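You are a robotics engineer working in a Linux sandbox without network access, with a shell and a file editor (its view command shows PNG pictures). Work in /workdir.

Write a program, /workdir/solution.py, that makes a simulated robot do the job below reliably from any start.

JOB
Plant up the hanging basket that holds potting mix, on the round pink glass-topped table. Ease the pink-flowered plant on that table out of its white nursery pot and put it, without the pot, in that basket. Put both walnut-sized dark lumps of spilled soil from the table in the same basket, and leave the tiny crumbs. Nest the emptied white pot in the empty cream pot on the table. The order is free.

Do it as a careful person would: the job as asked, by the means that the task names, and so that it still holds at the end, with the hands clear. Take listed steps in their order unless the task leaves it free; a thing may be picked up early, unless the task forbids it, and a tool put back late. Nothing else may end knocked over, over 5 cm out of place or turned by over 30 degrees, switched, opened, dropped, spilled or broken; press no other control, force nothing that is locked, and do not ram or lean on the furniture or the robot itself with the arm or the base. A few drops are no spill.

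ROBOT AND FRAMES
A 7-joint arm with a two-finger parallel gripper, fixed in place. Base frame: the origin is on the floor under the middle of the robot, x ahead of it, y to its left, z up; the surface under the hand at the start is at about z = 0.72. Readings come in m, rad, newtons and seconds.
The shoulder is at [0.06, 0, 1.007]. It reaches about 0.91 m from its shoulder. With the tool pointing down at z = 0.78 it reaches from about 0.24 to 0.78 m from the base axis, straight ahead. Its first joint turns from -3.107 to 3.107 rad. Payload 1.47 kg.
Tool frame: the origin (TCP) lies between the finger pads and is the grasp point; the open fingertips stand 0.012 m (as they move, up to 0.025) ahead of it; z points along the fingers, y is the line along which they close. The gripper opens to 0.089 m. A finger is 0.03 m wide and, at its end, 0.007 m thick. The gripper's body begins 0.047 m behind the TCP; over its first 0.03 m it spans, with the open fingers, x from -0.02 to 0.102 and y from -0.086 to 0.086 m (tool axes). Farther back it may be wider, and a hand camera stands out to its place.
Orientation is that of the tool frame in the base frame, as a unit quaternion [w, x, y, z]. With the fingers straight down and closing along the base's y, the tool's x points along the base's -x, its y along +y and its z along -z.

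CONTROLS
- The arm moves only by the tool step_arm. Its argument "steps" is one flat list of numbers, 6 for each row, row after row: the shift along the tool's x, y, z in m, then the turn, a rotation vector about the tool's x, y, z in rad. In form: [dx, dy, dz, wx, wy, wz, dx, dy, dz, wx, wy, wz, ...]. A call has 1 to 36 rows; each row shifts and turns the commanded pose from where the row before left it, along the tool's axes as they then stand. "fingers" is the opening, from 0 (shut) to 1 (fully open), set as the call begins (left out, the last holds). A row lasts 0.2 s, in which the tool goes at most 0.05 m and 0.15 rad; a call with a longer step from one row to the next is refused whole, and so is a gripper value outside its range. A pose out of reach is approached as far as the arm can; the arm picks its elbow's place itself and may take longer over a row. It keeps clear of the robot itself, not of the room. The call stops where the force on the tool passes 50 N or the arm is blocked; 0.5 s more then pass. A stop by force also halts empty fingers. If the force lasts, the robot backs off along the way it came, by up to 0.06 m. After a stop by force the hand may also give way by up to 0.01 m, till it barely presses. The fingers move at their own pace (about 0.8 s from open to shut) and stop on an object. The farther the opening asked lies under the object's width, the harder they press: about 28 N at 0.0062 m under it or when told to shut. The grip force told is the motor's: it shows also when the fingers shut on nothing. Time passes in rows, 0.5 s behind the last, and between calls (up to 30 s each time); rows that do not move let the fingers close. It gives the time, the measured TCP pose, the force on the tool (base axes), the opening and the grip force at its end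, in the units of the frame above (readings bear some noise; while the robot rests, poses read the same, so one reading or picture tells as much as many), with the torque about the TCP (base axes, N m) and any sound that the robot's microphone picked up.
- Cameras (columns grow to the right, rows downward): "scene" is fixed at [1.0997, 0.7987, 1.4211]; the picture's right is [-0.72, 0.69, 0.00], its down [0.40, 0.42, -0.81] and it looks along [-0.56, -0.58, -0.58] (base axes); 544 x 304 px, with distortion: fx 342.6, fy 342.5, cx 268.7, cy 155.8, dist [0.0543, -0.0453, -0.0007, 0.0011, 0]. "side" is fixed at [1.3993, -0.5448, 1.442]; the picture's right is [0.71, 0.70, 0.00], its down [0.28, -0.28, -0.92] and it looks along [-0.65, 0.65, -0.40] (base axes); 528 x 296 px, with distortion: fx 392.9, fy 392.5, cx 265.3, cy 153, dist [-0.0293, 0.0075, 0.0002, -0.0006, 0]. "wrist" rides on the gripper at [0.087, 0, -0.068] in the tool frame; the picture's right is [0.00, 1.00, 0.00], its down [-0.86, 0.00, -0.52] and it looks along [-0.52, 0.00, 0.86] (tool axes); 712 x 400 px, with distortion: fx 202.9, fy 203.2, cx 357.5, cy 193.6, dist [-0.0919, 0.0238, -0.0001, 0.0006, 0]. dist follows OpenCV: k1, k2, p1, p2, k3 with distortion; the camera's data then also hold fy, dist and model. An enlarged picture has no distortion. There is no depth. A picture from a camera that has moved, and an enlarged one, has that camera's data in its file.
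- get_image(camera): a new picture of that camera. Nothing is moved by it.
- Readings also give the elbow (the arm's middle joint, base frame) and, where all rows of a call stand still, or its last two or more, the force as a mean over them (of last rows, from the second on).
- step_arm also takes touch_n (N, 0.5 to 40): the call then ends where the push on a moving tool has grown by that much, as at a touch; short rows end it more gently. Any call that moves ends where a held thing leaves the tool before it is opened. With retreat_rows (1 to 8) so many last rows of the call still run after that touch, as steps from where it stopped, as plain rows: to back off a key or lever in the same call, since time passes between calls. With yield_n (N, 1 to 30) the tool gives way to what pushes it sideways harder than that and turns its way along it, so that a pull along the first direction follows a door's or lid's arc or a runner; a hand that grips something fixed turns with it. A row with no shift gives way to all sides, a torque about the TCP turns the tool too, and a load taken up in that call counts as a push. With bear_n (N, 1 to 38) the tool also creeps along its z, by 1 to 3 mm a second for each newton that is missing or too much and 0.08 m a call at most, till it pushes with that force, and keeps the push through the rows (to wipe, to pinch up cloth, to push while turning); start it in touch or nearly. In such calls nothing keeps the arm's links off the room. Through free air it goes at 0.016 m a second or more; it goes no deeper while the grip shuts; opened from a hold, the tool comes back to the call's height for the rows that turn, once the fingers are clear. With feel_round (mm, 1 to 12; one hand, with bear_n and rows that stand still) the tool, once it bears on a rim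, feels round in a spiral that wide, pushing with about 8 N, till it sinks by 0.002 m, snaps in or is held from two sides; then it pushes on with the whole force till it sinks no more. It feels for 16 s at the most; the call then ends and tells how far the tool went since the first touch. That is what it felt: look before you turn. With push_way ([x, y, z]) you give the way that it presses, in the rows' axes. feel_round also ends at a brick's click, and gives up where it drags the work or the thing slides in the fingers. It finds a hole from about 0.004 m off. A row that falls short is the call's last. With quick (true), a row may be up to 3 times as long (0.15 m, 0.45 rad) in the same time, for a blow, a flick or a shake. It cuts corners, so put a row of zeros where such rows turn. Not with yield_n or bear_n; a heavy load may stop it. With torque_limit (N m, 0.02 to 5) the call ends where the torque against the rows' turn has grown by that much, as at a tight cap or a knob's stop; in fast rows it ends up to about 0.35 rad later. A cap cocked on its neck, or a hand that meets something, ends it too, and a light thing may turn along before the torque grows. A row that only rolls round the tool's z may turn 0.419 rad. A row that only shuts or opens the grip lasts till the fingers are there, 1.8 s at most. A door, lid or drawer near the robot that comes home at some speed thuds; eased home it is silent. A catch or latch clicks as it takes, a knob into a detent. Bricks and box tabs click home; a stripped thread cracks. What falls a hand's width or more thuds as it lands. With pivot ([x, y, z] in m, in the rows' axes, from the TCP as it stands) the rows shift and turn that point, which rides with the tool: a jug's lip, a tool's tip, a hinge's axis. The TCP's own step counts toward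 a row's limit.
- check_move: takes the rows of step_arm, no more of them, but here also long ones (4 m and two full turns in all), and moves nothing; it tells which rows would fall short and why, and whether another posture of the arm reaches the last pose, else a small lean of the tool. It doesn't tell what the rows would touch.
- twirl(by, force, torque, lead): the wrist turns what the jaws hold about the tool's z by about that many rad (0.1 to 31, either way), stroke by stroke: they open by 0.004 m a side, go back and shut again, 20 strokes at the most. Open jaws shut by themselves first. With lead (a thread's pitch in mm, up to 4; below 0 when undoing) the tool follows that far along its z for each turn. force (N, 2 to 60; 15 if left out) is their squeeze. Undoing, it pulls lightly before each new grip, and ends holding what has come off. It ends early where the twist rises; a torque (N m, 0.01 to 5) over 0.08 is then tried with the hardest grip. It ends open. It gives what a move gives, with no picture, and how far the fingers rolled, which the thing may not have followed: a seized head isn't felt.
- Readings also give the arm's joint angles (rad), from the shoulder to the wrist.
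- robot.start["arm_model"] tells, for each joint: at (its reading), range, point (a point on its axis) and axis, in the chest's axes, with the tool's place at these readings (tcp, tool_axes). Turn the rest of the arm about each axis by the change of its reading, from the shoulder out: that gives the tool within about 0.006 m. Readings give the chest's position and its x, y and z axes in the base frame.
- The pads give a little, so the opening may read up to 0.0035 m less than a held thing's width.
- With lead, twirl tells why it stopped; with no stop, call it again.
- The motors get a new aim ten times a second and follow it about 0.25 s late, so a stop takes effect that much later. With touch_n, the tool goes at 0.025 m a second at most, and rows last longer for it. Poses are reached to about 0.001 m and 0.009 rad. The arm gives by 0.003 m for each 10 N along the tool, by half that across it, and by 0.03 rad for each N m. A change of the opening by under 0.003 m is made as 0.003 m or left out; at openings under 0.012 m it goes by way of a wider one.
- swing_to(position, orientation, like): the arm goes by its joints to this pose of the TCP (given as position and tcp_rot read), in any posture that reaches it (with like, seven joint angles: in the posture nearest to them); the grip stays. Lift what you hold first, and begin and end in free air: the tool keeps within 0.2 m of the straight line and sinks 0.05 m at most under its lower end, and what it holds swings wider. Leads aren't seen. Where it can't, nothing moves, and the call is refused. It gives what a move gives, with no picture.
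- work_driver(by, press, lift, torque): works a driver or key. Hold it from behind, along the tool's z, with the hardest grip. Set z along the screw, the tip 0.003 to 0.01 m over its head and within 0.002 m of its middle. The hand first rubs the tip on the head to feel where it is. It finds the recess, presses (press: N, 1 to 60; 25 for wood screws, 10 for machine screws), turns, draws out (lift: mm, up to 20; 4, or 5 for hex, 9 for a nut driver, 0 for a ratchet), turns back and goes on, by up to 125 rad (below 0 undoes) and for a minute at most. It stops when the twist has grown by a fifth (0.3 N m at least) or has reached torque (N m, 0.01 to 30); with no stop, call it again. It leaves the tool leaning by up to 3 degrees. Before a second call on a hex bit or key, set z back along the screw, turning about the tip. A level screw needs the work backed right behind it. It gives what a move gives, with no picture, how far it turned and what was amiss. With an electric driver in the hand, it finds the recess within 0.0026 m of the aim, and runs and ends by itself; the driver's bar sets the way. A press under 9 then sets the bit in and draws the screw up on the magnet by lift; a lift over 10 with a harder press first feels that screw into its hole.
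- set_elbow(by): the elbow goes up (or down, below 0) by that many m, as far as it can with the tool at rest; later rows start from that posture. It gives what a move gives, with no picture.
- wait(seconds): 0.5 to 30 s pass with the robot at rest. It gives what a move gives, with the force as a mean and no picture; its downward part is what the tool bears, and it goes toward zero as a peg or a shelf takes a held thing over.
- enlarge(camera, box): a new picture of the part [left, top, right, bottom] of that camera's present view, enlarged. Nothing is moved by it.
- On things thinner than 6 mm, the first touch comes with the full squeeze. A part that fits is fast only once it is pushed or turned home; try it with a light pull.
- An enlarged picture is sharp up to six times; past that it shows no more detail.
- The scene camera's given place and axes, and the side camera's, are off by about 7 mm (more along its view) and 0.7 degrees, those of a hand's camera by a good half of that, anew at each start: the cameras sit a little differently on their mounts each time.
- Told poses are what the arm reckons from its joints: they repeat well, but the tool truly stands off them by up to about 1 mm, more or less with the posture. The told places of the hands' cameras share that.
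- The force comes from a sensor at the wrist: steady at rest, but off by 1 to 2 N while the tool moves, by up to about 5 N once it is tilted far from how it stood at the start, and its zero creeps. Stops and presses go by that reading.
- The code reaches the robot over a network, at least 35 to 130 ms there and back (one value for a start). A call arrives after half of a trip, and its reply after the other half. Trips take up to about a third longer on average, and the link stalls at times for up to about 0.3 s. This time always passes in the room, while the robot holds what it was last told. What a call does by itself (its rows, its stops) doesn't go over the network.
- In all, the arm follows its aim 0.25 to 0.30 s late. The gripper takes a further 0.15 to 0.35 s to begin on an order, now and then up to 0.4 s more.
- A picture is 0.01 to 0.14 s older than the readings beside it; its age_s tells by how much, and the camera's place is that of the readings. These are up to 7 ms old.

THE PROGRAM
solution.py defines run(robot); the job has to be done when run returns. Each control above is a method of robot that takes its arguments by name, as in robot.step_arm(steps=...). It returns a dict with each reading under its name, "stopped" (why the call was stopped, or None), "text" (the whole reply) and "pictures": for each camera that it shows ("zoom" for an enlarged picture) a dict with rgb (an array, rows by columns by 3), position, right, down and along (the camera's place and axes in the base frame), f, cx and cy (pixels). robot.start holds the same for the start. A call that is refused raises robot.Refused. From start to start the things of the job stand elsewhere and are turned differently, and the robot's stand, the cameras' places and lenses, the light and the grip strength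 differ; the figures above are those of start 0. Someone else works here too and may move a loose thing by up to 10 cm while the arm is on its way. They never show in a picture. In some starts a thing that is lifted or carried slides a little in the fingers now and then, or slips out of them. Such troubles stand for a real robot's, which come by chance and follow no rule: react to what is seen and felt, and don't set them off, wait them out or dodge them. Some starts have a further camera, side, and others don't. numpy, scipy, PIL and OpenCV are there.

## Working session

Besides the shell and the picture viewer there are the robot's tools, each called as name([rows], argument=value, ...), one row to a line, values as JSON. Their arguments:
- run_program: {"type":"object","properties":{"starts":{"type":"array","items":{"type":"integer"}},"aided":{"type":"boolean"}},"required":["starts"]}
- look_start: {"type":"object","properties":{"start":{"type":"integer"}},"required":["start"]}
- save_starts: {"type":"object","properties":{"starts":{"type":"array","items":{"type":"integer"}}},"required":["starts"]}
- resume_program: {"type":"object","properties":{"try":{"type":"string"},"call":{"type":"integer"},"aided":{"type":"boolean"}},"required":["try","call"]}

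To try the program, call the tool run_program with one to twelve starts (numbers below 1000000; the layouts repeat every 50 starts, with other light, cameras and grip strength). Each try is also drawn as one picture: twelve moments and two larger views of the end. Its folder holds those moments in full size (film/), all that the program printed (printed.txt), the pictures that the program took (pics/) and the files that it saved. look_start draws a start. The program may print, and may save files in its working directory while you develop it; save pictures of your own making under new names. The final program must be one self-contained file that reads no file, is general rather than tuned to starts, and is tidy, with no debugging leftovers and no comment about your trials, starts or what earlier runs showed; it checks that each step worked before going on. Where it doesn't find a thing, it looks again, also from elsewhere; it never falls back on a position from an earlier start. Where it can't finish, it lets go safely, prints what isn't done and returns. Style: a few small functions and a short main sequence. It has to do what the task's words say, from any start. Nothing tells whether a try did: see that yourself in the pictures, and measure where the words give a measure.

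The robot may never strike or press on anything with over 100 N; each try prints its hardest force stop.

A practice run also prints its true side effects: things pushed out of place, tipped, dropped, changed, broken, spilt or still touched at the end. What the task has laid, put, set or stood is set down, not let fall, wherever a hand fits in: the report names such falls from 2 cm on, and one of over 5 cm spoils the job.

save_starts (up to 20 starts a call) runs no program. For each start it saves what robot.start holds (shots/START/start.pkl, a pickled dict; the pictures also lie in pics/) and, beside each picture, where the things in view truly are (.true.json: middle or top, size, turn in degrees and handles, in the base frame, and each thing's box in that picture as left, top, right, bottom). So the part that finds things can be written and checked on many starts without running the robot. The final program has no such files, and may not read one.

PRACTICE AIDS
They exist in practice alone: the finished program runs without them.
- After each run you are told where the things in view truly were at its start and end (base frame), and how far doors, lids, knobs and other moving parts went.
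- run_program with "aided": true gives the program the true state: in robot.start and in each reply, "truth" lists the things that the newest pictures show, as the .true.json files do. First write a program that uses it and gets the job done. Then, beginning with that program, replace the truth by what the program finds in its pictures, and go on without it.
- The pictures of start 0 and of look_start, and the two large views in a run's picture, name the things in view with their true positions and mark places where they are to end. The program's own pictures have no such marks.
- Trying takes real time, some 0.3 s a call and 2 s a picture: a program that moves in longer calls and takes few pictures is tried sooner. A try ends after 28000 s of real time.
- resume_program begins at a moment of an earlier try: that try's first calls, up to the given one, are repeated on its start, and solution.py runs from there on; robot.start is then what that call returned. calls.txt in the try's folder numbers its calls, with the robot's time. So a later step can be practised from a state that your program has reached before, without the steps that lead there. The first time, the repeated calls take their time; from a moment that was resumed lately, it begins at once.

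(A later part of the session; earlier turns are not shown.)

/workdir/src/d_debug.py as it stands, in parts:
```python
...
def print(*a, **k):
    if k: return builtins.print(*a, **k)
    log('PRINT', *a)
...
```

```bash
cd /workdir && python3 - <<'E'
from PIL import Image, ImageDraw
import glob
tiles=[]
for d in sorted(glob.glob('runs/136_start*')):
    f=sorted(glob.glob(d+'/film/*.png'))[-1]
    im=Image.open(f).convert('RGB')
    print(f, im.size)
    ImageDraw.Draw(im).text((4,4), d[-3:], fill=(255,255,0))
    tiles.append(im)
w,h=540,304
M=Image.new('RGB',(w*3,h*4))
for i,t in enumerate(tiles):
    M.paste(t.resize((w,h)),((i%3)*w,(i//3)*h))
M.save('ends_136.png')
E
tail -n 260 solution.py
```

```text
runs/136_start105/film/11_396s.png (640, 400)
runs/136_start106/film/11_429s.png (640, 400)
runs/136_start107/film/11_402s.png (640, 400)
runs/136_start108/film/11_403s.png (640, 400)
runs/136_start109/film/11_404s.png (640, 400)
runs/136_start110/film/11_411s.png (640, 400)
runs/136_start111/film/11_403s.png (640, 400)
runs/136_start112/film/11_422s.png (640, 400)
runs/136_start113/film/11_422s.png (640, 400)
runs/136_start114/film/11_410s.png (640, 400)
    arm.go(at_height(job.spot(*STAND) - 0.06 * heading(azimuth), 0.97), tool(azimuth, 0, 180))
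    arm.go(arm.p - 0.06 * UP, tool(azimuth, 70, 180))
    right_pot(job)
    stand_pot(job)


def unpot(job):
    if job.plant[1][2, 2] < 0.8 and job.look(job.see_ball, job.plant[0], 0.08, job.sides(job.plant[0])[:2]):
        return True
    job.find(job.see_potted, job.table, 0.15)
    hand = grasp_potted(job)
    full = job.arm.load()
    job.plant = (job.spot(0.237, 177) + 0.03 * UP, leaning(job.ahead, LYING))
    for steeper in (0, 6, 12):
        pour(job, hand, steeper)
        right_pot(job)
        emptied = full - job.arm.load() > 1.7
        if emptied:
            break
    stand_pot(job)
    return emptied


# ---------------------------------------------------------------- moving empty pots

def rim_pose(foot, side, flip, lean, rise):
    """The pinch on the wall of a pot at the given side, the pads parallel to the wall and leaning along it."""
    R = turn(heading(side + 90), 7) @ tool(side + 90 * flip, -lean)
    slant = 0.011 * np.sin(np.radians(lean)) * heading(side + 90 * flip)
    return foot + slant + (POT_RIM - 0.0025) * heading(side) + (POT_HEIGHT - 0.002 + rise) * UP, R


def pinch_pot(job, name, target, lift, turns):
    """Pinch a pot's rim at a side where the hand has room all the way to the target."""
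    arm, foot = job.arm, job.pots[name]

    def way(side, flip, lean, by):
        poses = [rim_pose(foot, side, flip, lean, rise) for rise in (0.16, 0.025, 0, lift + target[2] - foot[2])]
        poses += [rim_pose(target, side + by, flip, lean, rise) for rise in (lift, 0)]
        return lean + abs(by) / 30 + abs(wrapped(side + by - azimuth_of(-target))) / 60, poses

    ways = [way(*choice) for choice in product(range(0, 360, 15), (1, -1), (0, 20, 35), turns)]
    poses = best_way(arm, ways, 0.03, job.obstacles("white", "cream"), 0.025)
    arm.travel(*poses[0], 0.032)
    arm.go(*poses[1])
    if not job.see_pot([job.view()], name, foot, 0.02, 0.15) or apart(foot, job.pots[name]) > 0.015:
        raise Setback("the pot is no longer there")
    if arm.go(*poses[2], step=0.005, touch_n=4):
        raise Setback("the fingers met the rim")
    arm.grip(0.012)
    arm.grip(0)
    if not arm.holds():
        arm.grip(0.03)
        raise Setback("missed the rim")
    return poses[3:]


def release_pot(job, name, foot):
    job.arm.grip(0.02)
    job.arm.go(job.arm.p - 0.1 * job.arm.R[:, 2])
    job.pots[name] = foot


def shift_pot(job, name, target):
    """Move a pot, or two nested ones, just over the table without turning it."""
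    arm = job.arm
    *poses, (home, _) = pinch_pot(job, name, target, 0.006, (0,))
    arm.follow(poses, step=0.012)
    arm.lower(home[2] - 0.008, 2)
    release_pot(job, name, target)


def make_room(job):
    """Move the cream pot aside if it stands where the plant is to be tipped out."""
    cream = job.pots["cream"]
    job.find(lambda views: job.see_pot(views, "cream", cream, 0.2), cream)
    cream = job.pots["cream"]
    if apart(cream, job.spot(*STAND)) > 0.125 and apart(cream, job.spot(0.1, 180)) > 0.17:
        return True
    if job.cream_home is None:
        job.cream_home = cream
    shift_pot(job, "cream", job.spot(0.22, 251))
    return False


def put_back(job):
    if job.cream_home is None:
        return True
    job.find(lambda views: job.see_pot(views, "white", job.pots["white"], 0.12), job.pots["white"])
    if apart(job.pots["white"], job.cream_home) < 0.02:
        return True
    shift_pot(job, "white", job.cream_home + NESTED * UP)
    return False


def nest(job):
    arm = job.arm
    job.find(job.see_pots, (job.pots["white"] + job.pots["cream"]) / 2)
    if job.fallen:
        pick_up_fallen(job)
        return False
    foot, target = job.pots["white"], job.pots["cream"] + NESTED * UP
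    lifted, over, (home, R) = pinch_pot(job, "white", target, 0.105, (0, 30, -30, 60, -60))
    arm.go(*lifted, step=0.025)
    arm.go(*over, step=0.025, sweep=0.1)
    if not arm.go(home + 0.04 * UP, R, step=0.015, touch_n=3):
        arm.lower(home[2] - 0.025, 3)
    if not arm.holds():
        raise Slip("the fingers are empty")
    if abs(arm.p[2] - home[2]) > 0.012:
        arm.follow([over, lifted], step=0.025, sweep=0.1)
        arm.lower(TABLE + 0.1, 2)
        release_pot(job, "white", foot)
        raise Setback("the pot did not sink into the other")
    release_pot(job, "white", target)
    del job.pots["cream"]
    return True


# ---------------------------------------------------------------- planting

def grasp_ball(job):
    """Slide the open fingers along the lying root ball from its foot, leaning off the trailing branch."""
    arm, (foot, axes) = job.arm, job.plant
    lean = np.sign(job.branch) * np.clip(70 - abs(job.branch), 0, 49)
    hover, *poses = [held(foot, axes @ turn(UP, lean), side_grasp(*way, 0)) for way in SLIDE_ON]
    if clearance([hover] + poses, OPEN, job.obstacles("plant")) < -0.01:
        raise Setback("there is no room for the hand")
    arm.travel(*hover, OPEN)
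    evidence = Evidence([job.view()], "ball", job.hulls("plant"))
    seen, _, share = find_lying(evidence, BALL, LYING, foot + BALL_HEIGHT / 2 * axes[:, 2], 0, [azimuth_of(axes[:, 2])])
    if share < 0.4 or apart(seen, foot) > 0.015:
        raise Setback("the plant is no longer there")
    if arm.follow(poses, step=0.005, touch_n=15) and arm.off(poses[-1]) > 0.018:
        raise Setback("something is in the hand's way")
    for width in np.arange(0.0798, 0.06, -0.0032):
        arm.grip(width)
        if arm.squeeze > 13:
            return
    raise Setback("missed the root ball")


def measure_hold(taken, now, place, R):
    """The hand's place on the root ball (forward, up, dip), from how its specks have moved since it was taken."""
    def specks(view, forward, up, dip, twist):
        offset, frame = side_grasp(forward, up, dip, 0)
        skin = taken.sample(view.colours[0], place + (BALL_SIDE @ turn(UP, twist) - offset) @ frame @ R.T)
        return unit((skin - cv2.GaussianBlur(skin, (0, 0), 4)).ravel())

    pattern = specks(taken, *BALL_HOLD, 0)
    guesses = product(np.arange(-0.02, 0, 0.004), np.arange(0.063, 0.095, 0.003), range(-5, 22, 3), range(-8, 9, 4))
    hold = climb(lambda hold: specks(now, *hold) @ pattern, guesses, (0.002, 0.001, 1, 2))
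    return hold[:3] if specks(now, *hold) @ pattern > 0.55 else SAGGED_HOLD


def planting_pose(job, reach, z, left=6):
    """The hand holding the plant beyond the basket's middle, leaning it outward and towards its branch."""
    forward = heading(job.lane)
    axes = turn(forward, -left * np.sign(job.branch)) @ leaning(job.lane, max(7, 19 - job.hold[2]))
    place, R = held(job.basket + reach * forward, axes, side_grasp(*job.hold, 0))
    return at_height(place, z), R


def carry_plant(job):
    """Right the plant and carry it over the rim of the basket."""
    arm, (_, axes), taken = job.arm, job.plant, job.view()
    start, R, hinge = arm.p, arm.R, unit(np.cross(axes[:, 2], UP))
    back, aside = -0.05 * heading(azimuth_of(axes[:, 2])), 0.05 * hinge
    job.hold = SAGGED_HOLD
    over, level = planting_pose(job, REACH, 0.97, 0)
    try:
        arm.follow([(start + 0.1 * s * UP + min(4 * s, 1) * back + s ** 2 * aside, turn(hinge, s * LYING) @ R)
                    for s in np.linspace(0, 0.95, 16)[1:]])
        arm.follow([(at_height(job.spot(0.12, 195), over[2]), level), (over, level)], step=0.025)
        job.hold = measure_hold(taken, job.view(), start, R)
        arm.go(*planting_pose(job, REACH, 0.915), step=0.012, sweep=0.06)
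    finally:
        job.plant = (at_height(arm.p, TABLE), axes)


def bed_in(job):
    """Rock the root ball down into the mix till it stands firm, drawing it back as its foot slides down the slope."""
    arm = job.arm
    load = arm.load()
    arm.lower(0.88, 2.5)
    z, seated = arm.p[2], 0
    for step in range(1, 18):
        if z > 0.857 and load + arm.force[2] < 10:
            z -= 0.005
        else:
            seated += 1
        p, R = planting_pose(job, REACH - 0.002 * min(step, 10), z)
        arm.follow([(p, R @ turn(UP, roll)) for roll in (4, -4, 4, -4, 0)], sweep=0.07)
        if seated >= 3 and step >= 10:
            break


def leave_plant(job):
    """Open the fingers, turn them off the branch, and back out from under the leaves."""
    arm = job.arm
    arm.grip(OPEN)
    start, R = arm.p, arm.R
    away = 14 - slew_to_reach(arm, lambda by: (start, turn(UP, 14 - by) @ R), 10) if job.branch > 0 else 0
    with suppress(Setback):
        arm.go(start + 0.004 * UP, turn(UP, away) @ R, sweep=0.06)
    arm.follow([(start - back * heading(job.lane + away) + rise * UP, tool(job.lane + away, 90 - dip))
                for back, rise, dip in EXIT], step=0.007, sweep=0.05)


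def find_plant(job):
    """View the lying plant from behind its foot, where the leaves hide neither ball nor branch."""
    for _ in range(2):
        foot, axes = job.plant
        job.find(job.see_ball, foot, 0.08, azimuth_of(axes[:, 2]) + np.array([50, -50, 180, 110, -110]))
        if apart(foot, job.plant[0]) < 0.04 and axes[:, 2] @ job.plant[1][:, 2] > 0.95:
            break


def plant_up(job):
    over_basket = apart(job.plant[0], job.basket) < BASKET_RIM
    if over_basket and job.look(job.see_planted, job.basket, 0.1, job.sides(job.basket)):
        return True
    find_plant(job)
    grasp_ball(job)
    carry_plant(job)
    try:
        bed_in(job)
    except Setback as why:
        print("bed_in:", why)
    leave_plant(job)
    return False


# ---------------------------------------------------------------- the job

def persist(job, step, tries):
    """Run a step till it reports that it is done."""
    for _ in range(tries):
        try:
            if step(job):
                return True
        except (Setback, job.robot.Refused) as why:
            print(f"{step.__name__}: {why}")
            stand_clear(job)
    return False


def run(robot):
    job = Job(robot)
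    found = persist(job, survey, 3)
    gathered = found and persist(job, gather_clod, 10)
    bare = found and persist(job, make_room, 4) and persist(job, unpot, 3)
    nested = bare and persist(job, nest, 5)
    planted = bare and persist(job, plant_up, 5)
    gathered = gathered or planted and persist(job, gather_clod, 6)
    tidy = not nested or persist(job, put_back, 4)
    for done, part in ((gathered, "both lumps of soil in the basket"), (planted, "the plant in the basket"),
                       (nested, "the white pot in the cream pot"), (tidy, "the cream pot back in its place")):
        if not done:
            print("not done:", part)
```

View /workdir/ends_136.png

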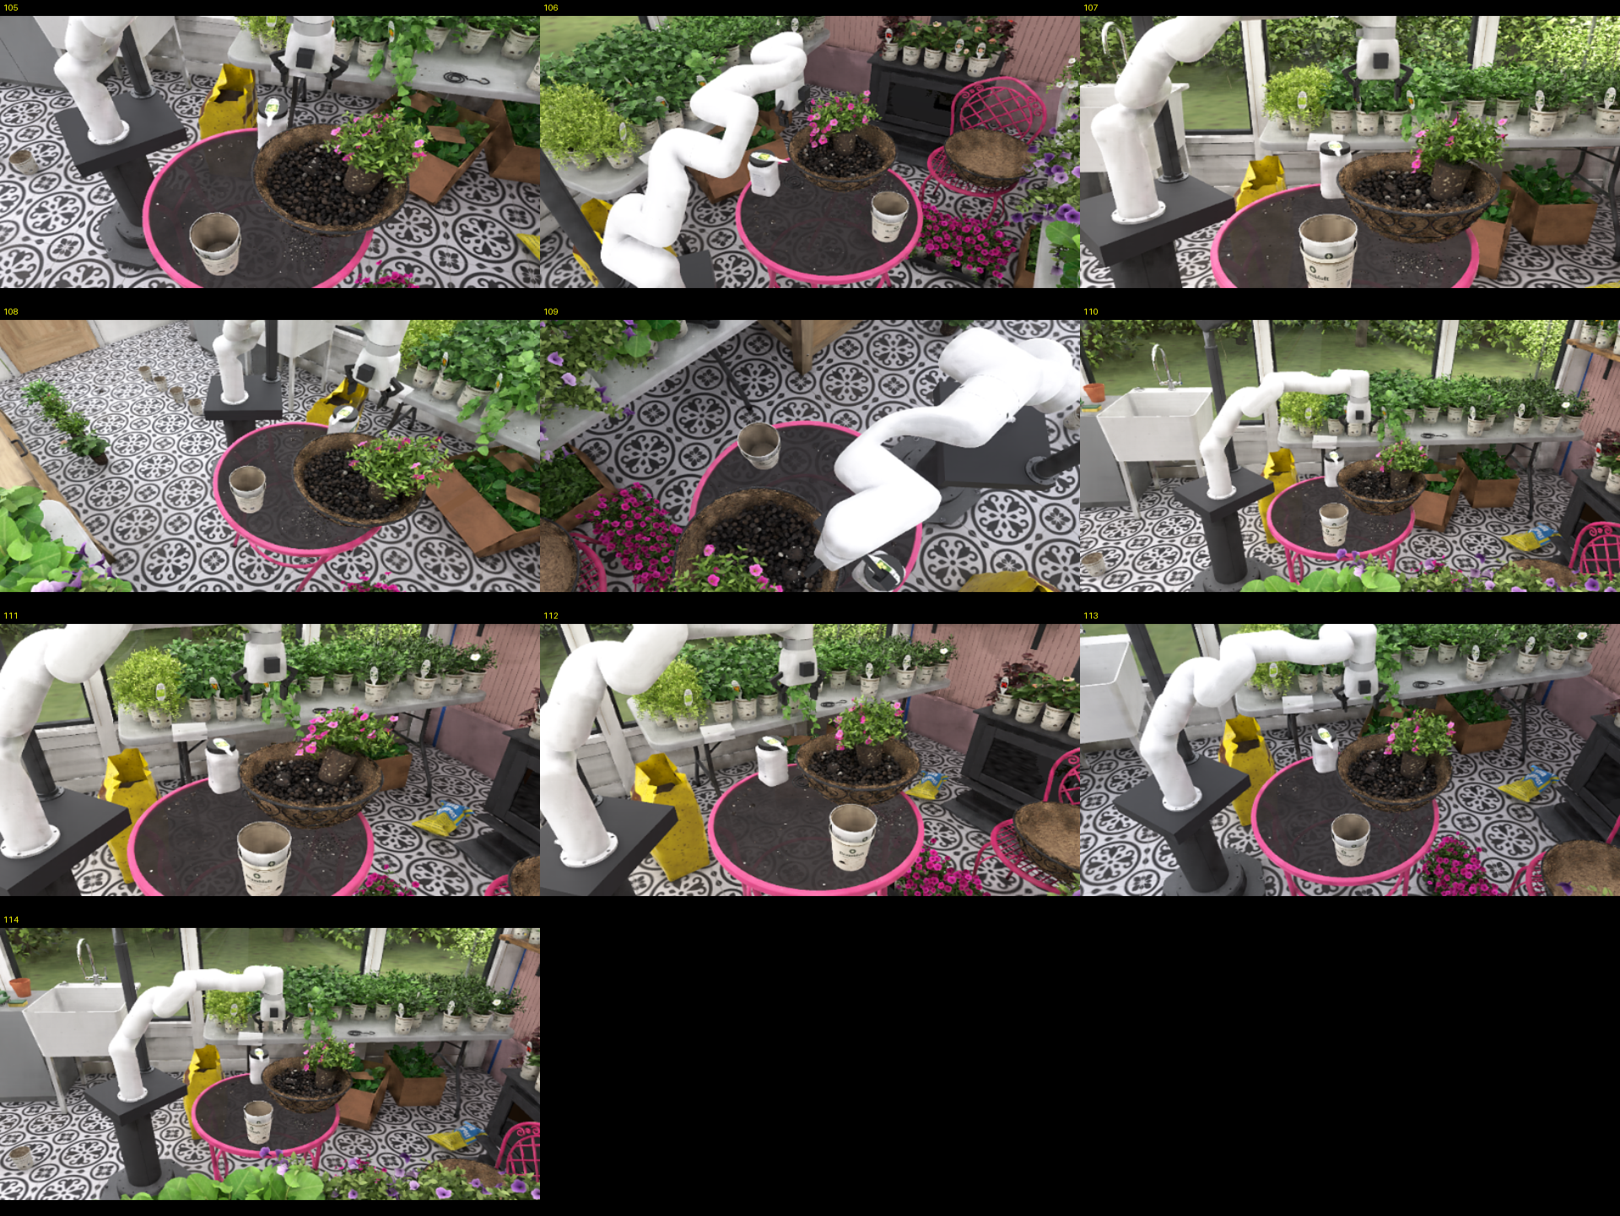

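run_program(starts=[115,116,117,118,119,120,121,122,123,124,125,126])

```text
start 115: the program ran to its end; ended at 534 s after 295 calls; force stops 0; side effects: none; picture: runs/137_start115/film.png
truly, at the start (base frame, m): pink calibrachoa plant middle [0.413, 0.229, 0.776], turned -45.0 degrees; planted hanging basket middle [0.679, 0.45, 0.798], turned -35.0 degrees; soil clod middle [0.463, 0.059, 0.736], turned -144.0 degrees; soil clod middle [0.668, 0.093, 0.732], turned 101.0 degrees; pink calibrachoa nursery pot middle [0.413, 0.229, 0.781], turned -165.0 degrees; spare nursery pot middle [0.561, 0.154, 0.781], turned 48.0 degrees; pink calibrachoa shoots middle [0.419, 0.167, 0.896], turned to 0.1 degrees (shut 0.0, open -50.0); pink calibrachoa shoots middle [0.473, 0.225, 0.904], turned to 0.1 degrees (shut 0.0, open -50.0); pink calibrachoa shoots middle [0.343, 0.237, 0.874], turned to 0.2 degrees (shut 0.0, open -50.0); pink calibrachoa shoots middle [0.411, 0.292, 0.901], turned to 0.2 degrees (shut 0.0, open -50.0); plant label middle [0.417, 0.444, 0.89], turned 51.0 degrees; plant food jar lid middle [0.395, 0.464, 0.88], turned -39.0 degrees; soil crumb middle [0.341, 0.239, 0.725], turned -45.0 degrees
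truly, at the end (base frame, m): pink calibrachoa plant middle [0.728, 0.54, 0.842], turned -62.0 degrees; planted hanging basket middle [0.679, 0.45, 0.798], turned -35.0 degrees; soil clod middle [0.6, 0.448, 0.81], turned -18.0 degrees; soil clod middle [0.61, 0.486, 0.794], turned 87.0 degrees; pink calibrachoa nursery pot middle [0.56, 0.153, 0.818], turned -163.0 degrees; spare nursery pot middle [0.561, 0.152, 0.781], turned 47.0 degrees; plant label middle [0.417, 0.444, 0.89], turned 51.0 degrees; plant food jar lid middle [0.395, 0.464, 0.88], turned -39.0 degrees; pink calibrachoa shoots middle [0.746, 0.51, 0.972], turned to -0.2 degrees (shut 0.0, open -50.0); soil crumb middle [0.382, 0.29, 0.725], turned -45.0 degrees; soil crumb middle [0.341, 0.239, 0.725], turned -45.0 degrees; plant food jar middle [0.395, 0.464, 0.803], turned -39.0 degrees; soil crumb middle [0.322, 0.279, 0.724], turned -45.0 degrees; soil crumb middle [0.326, 0.312, 0.724], turned -45.0 degrees; soil crumb middle [0.336, 0.343, 0.725], turned -45.0 degrees; soil crumb middle [0.339, 0.375, 0.724], turned -45.0 degrees
truly, parts that move: pink calibrachoa shoots turns from 0 (shut) to -50 (open) degrees: 0.1 at the start, 0.1 to 0.1 on the way, 0.1 at the end; pink calibrachoa shoots turns from 0 (shut) to -50 (open) degrees: 0.1 at the start, 0.1 to 0.1 on the way, 0.1 at the end; pink calibrachoa shoots turns from 0 (shut) to -50 (open) degrees: 0.2 at the start, 0.2 to 0.2 on the way, 0.2 at the end; pink calibrachoa shoots turns from 0 (shut) to -50 (open) degrees: 0.2 at the start, 0.2 to 0.2 on the way, 0.2 at the end; pink calibrachoa shoots turns from 0 (shut) to -50 (open) degrees: 0.2 at the start, 0.2 to 0.2 on the way, 0.2 at the end; pink calibrachoa shoots turns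 from 0 (shut) to -50 (open) degrees: 0.2 at the start, 0.2 to 0.2 on the way, 0.2 at the end; pink calibrachoa shoots turns from 0 (shut) to -50 (open) degrees: 0.1 at the start, 0.1 to 0.1 on the way, 0.1 at the end; pink calibrachoa shoots turns from 0 (shut) to -50 (open) degrees: 0.2 at the start, 0.2 to 0.2 on the way, 0.2 at the end
gather_clod: missed the lump

start 116: the program ran to its end; ended at 451 s after 238 calls; force stops 0; side effects: none; picture: runs/137_start116/film.png
truly, at the start (base frame, m): pink calibrachoa plant middle [0.378, 0.264, 0.776], turned -45.0 degrees; planted hanging basket middle [0.643, 0.485, 0.798], turned -35.0 degrees; soil clod middle [0.424, 0.157, 0.736], turned 39.0 degrees; soil clod middle [0.522, 0.2, 0.732], turned -127.0 degrees; pink calibrachoa nursery pot middle [0.378, 0.264, 0.781], turned -165.0 degrees; spare nursery pot middle [0.672, 0.163, 0.781], turned -45.0 degrees; pink calibrachoa shoots middle [0.307, 0.273, 0.874], turned to 0.2 degrees (shut 0.0, open -50.0); pink calibrachoa shoots middle [0.376, 0.327, 0.901], turned to 0.2 degrees (shut 0.0, open -50.0); pink calibrachoa shoots middle [0.383, 0.202, 0.896], turned to 0.1 degrees (shut 0.0, open -50.0); pink calibrachoa shoots middle [0.438, 0.26, 0.904], turned to 0.1 degrees (shut 0.0, open -50.0); plant label middle [0.382, 0.48, 0.89], turned 51.0 degrees; plant food jar lid middle [0.36, 0.499, 0.88], turned -39.0 degrees; plant food jar middle [0.36, 0.499, 0.803], turned -39.0 degrees
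truly, at the end (base frame, m): pink calibrachoa plant middle [0.681, 0.565, 0.844], turned -66.0 degrees; planted hanging basket middle [0.643, 0.485, 0.798], turned -35.0 degrees; soil clod middle [0.581, 0.442, 0.826], turned 155.0 degrees; soil clod middle [0.557, 0.499, 0.77], turned -105.0 degrees; pink calibrachoa nursery pot middle [0.669, 0.159, 0.818], turned 173.0 degrees; spare nursery pot middle [0.67, 0.159, 0.781], turned -41.0 degrees; plant label middle [0.382, 0.48, 0.89], turned 51.0 degrees; plant food jar lid middle [0.36, 0.499, 0.88], turned -39.0 degrees; pink calibrachoa shoots middle [0.671, 0.528, 0.973], turned to -0.5 degrees (shut 0.0, open -50.0); pink calibrachoa shoots middle [0.626, 0.616, 0.94], turned to -1.8 degrees (shut 0.0, open -50.0); pink calibrachoa shoots middle [0.743, 0.561, 0.97], turned to 0.5 degrees (shut 0.0, open -50.0); plant food jar middle [0.36, 0.499, 0.803], turned -39.0 degrees; pink calibrachoa shoots middle [0.71, 0.646, 0.954], turned to 1.0 degrees (shut 0.0, open -50.0); basket hanger cord middle [0.462, 0.498, 0.723]; basket hanger hook middle [0.445, 0.58, 0.723], turned 15.0 degrees; soil crumb middle [0.304, 0.411, 0.724], turned -45.0 degrees
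truly, parts that move: pink calibrachoa shoots turns from 0 (shut) to -50 (open) degrees: 0.2 at the start, 0.2 to 0.2 on the way, 0.2 at the end; pink calibrachoa shoots turns from 0 (shut) to -50 (open) degrees: 0.2 at the start, 0.2 to 0.2 on the way, 0.2 at the end; pink calibrachoa shoots turns from 0 (shut) to -50 (open) degrees: 0.1 at the start, 0.1 to 0.1 on the way, 0.1 at the end; pink calibrachoa shoots turns from 0 (shut) to -50 (open) degrees: 0.1 at the start, 0.1 to 0.1 on the way, 0.1 at the end; pink calibrachoa shoots turns from 0 (shut) to -50 (open) degrees: -10 at the start, -10 to -10 on the way, -10 at the end; pink calibrachoa shoots turns from 0 (shut) to -50 (open) degrees: 0.2 at the start, 0.2 to 0.2 on the way, 0.2 at the end; pink calibrachoa shoots turns from 0 (shut) to -50 (open) degrees: 0.1 at the start, 0.1 to 0.1 on the way, 0.1 at the end; pink calibrachoa shoots turns from 0 (shut) to -50 (open) degrees: 0.2 at the start, 0.2 to 0.2 on the way, 0.2 at the end
gather_clod: the lump is no longer there

start 117: the program ran to its end; ended at 454 s after 246 calls; force stops 0; side effects: none; picture: runs/137_start117/film.png
truly, at the start (base frame, m): pink calibrachoa plant middle [0.378, 0.193, 0.776], turned -45.0 degrees; planted hanging basket middle [0.643, 0.415, 0.798], turned -35.0 degrees; soil clod middle [0.441, 0.006, 0.737], turned -32.0 degrees; soil clod middle [0.531, 0.05, 0.732], turned 91.0 degrees; pink calibrachoa nursery pot middle [0.378, 0.193, 0.781], turned -165.0 degrees; spare nursery pot middle [0.672, 0.092, 0.781], turned -45.0 degrees; pink calibrachoa shoots middle [0.376, 0.256, 0.901], turned to 0.2 degrees (shut 0.0, open -50.0); plant label middle [0.382, 0.409, 0.89],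 turned 51.0 degrees; plant food jar lid middle [0.36, 0.428, 0.88], turned -39.0 degrees; pink calibrachoa shoots middle [0.307, 0.202, 0.874], turned to 0.2 degrees (shut 0.0, open -50.0); pink calibrachoa shoots middle [0.438, 0.189, 0.904], turned to 0.1 degrees (shut 0.0, open -50.0); pink calibrachoa shoots middle [0.383, 0.132, 0.896], turned to 0.1 degrees (shut 0.0, open -50.0); plant food jar middle [0.36, 0.428, 0.803], turned -39.0 degrees
truly, at the end (base frame, m): pink calibrachoa plant middle [0.708, 0.514, 0.839], turned -50.0 degrees; planted hanging basket middle [0.657, 0.428, 0.798], turned -34.0 degrees; soil clod middle [0.586, 0.434, 0.802], turned -149.0 degrees; soil clod middle [0.577, 0.463, 0.794], turned 144.0 degrees; pink calibrachoa nursery pot middle [0.669, 0.091, 0.818], turned 169.0 degrees; spare nursery pot middle [0.669, 0.091, 0.781], turned -45.0 degrees; plant label middle [0.382, 0.409, 0.89], turned 51.0 degrees; plant food jar lid middle [0.36, 0.428, 0.88], turned -39.0 degrees; pink calibrachoa shoots middle [0.684, 0.578, 0.939], turned to -2.1 degrees (shut 0.0, open -50.0); pink calibrachoa shoots middle [0.759, 0.51, 0.964], turned to -0.4 degrees (shut 0.0, open -50.0); plant food jar middle [0.36, 0.428, 0.803], turned -39.0 degrees; basket hanger cord middle [0.462, 0.427, 0.723]; pink calibrachoa shoots middle [0.757, 0.624, 0.91], turned to 1.4 degrees (shut 0.0, open -50.0); pink calibrachoa shoots middle [0.811, 0.554, 0.928], turned to -2.3 degrees (shut 0.0, open -50.0); basket hanger hook middle [0.445, 0.509, 0.723], turned 15.0 degrees; soil crumb middle [0.346, 0.253, 0.725], turned -46.0 degrees
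truly, parts that move: pink calibrachoa shoots turns from 0 (shut) to -50 (open) degrees: 0.2 at the start, 0.2 to 0.2 on the way, 0.2 at the end; pink calibrachoa shoots turns from 0 (shut) to -50 (open) degrees: 0.2 at the start, 0.2 to 0.2 on the way, 0.2 at the end; pink calibrachoa shoots turns from 0 (shut) to -50 (open) degrees: 0.1 at the start, 0.1 to 0.1 on the way, 0.1 at the end; pink calibrachoa shoots turns from 0 (shut) to -50 (open) degrees: 0.1 at the start, 0.1 to 0.1 on the way, 0.1 at the end; pink calibrachoa shoots turns from 0 (shut) to -50 (open) degrees: 0.2 at the start, 0.2 to 0.2 on the way, 0.2 at the end; pink calibrachoa shoots turns from 0 (shut) to -50 (open) degrees: -9.6 at the start, -9.6 to -9.6 on the way, -9.6 at the end; pink calibrachoa shoots turns from 0 (shut) to -50 (open) degrees: 0.1 at the start, 0.1 to 0.1 on the way, 0.1 at the end; pink calibrachoa shoots turns from 0 (shut) to -50 (open) degrees: 0.2 at the start, 0.2 to 0.2 on the way, 0.2 at the end
gather_clod: it slipped out of the fingers

start 118: the program ran to its end; ended at 401 s after 218 calls; force stops 0; side effects: none; picture: runs/137_start118/film.png
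truly, at the start (base frame, m): pink calibrachoa plant middle [0.378, 0.193, 0.776], turned -45.0 degrees; planted hanging basket middle [0.643, 0.415, 0.798], turned -35.0 degrees; soil clod middle [0.382, 0.036, 0.737], turned 28.0 degrees; soil clod middle [0.484, 0.034, 0.732], turned 70.0 degrees; pink calibrachoa nursery pot middle [0.378, 0.193, 0.781], turned -165.0 degrees; spare nursery pot middle [0.672, 0.092, 0.781], turned -45.0 degrees; pink calibrachoa shoots middle [0.383, 0.132, 0.896], turned to 0.1 degrees (shut 0.0, open -50.0); pink calibrachoa shoots middle [0.438, 0.189, 0.904], turned to 0.1 degrees (shut 0.0, open -50.0); pink calibrachoa shoots middle [0.307, 0.202, 0.874], turned to 0.2 degrees (shut 0.0, open -50.0); pink calibrachoa shoots middle [0.376, 0.256, 0.901], turned to 0.2 degrees (shut 0.0, open -50.0); plant label middle [0.382, 0.409, 0.89], turned 51.0 degrees
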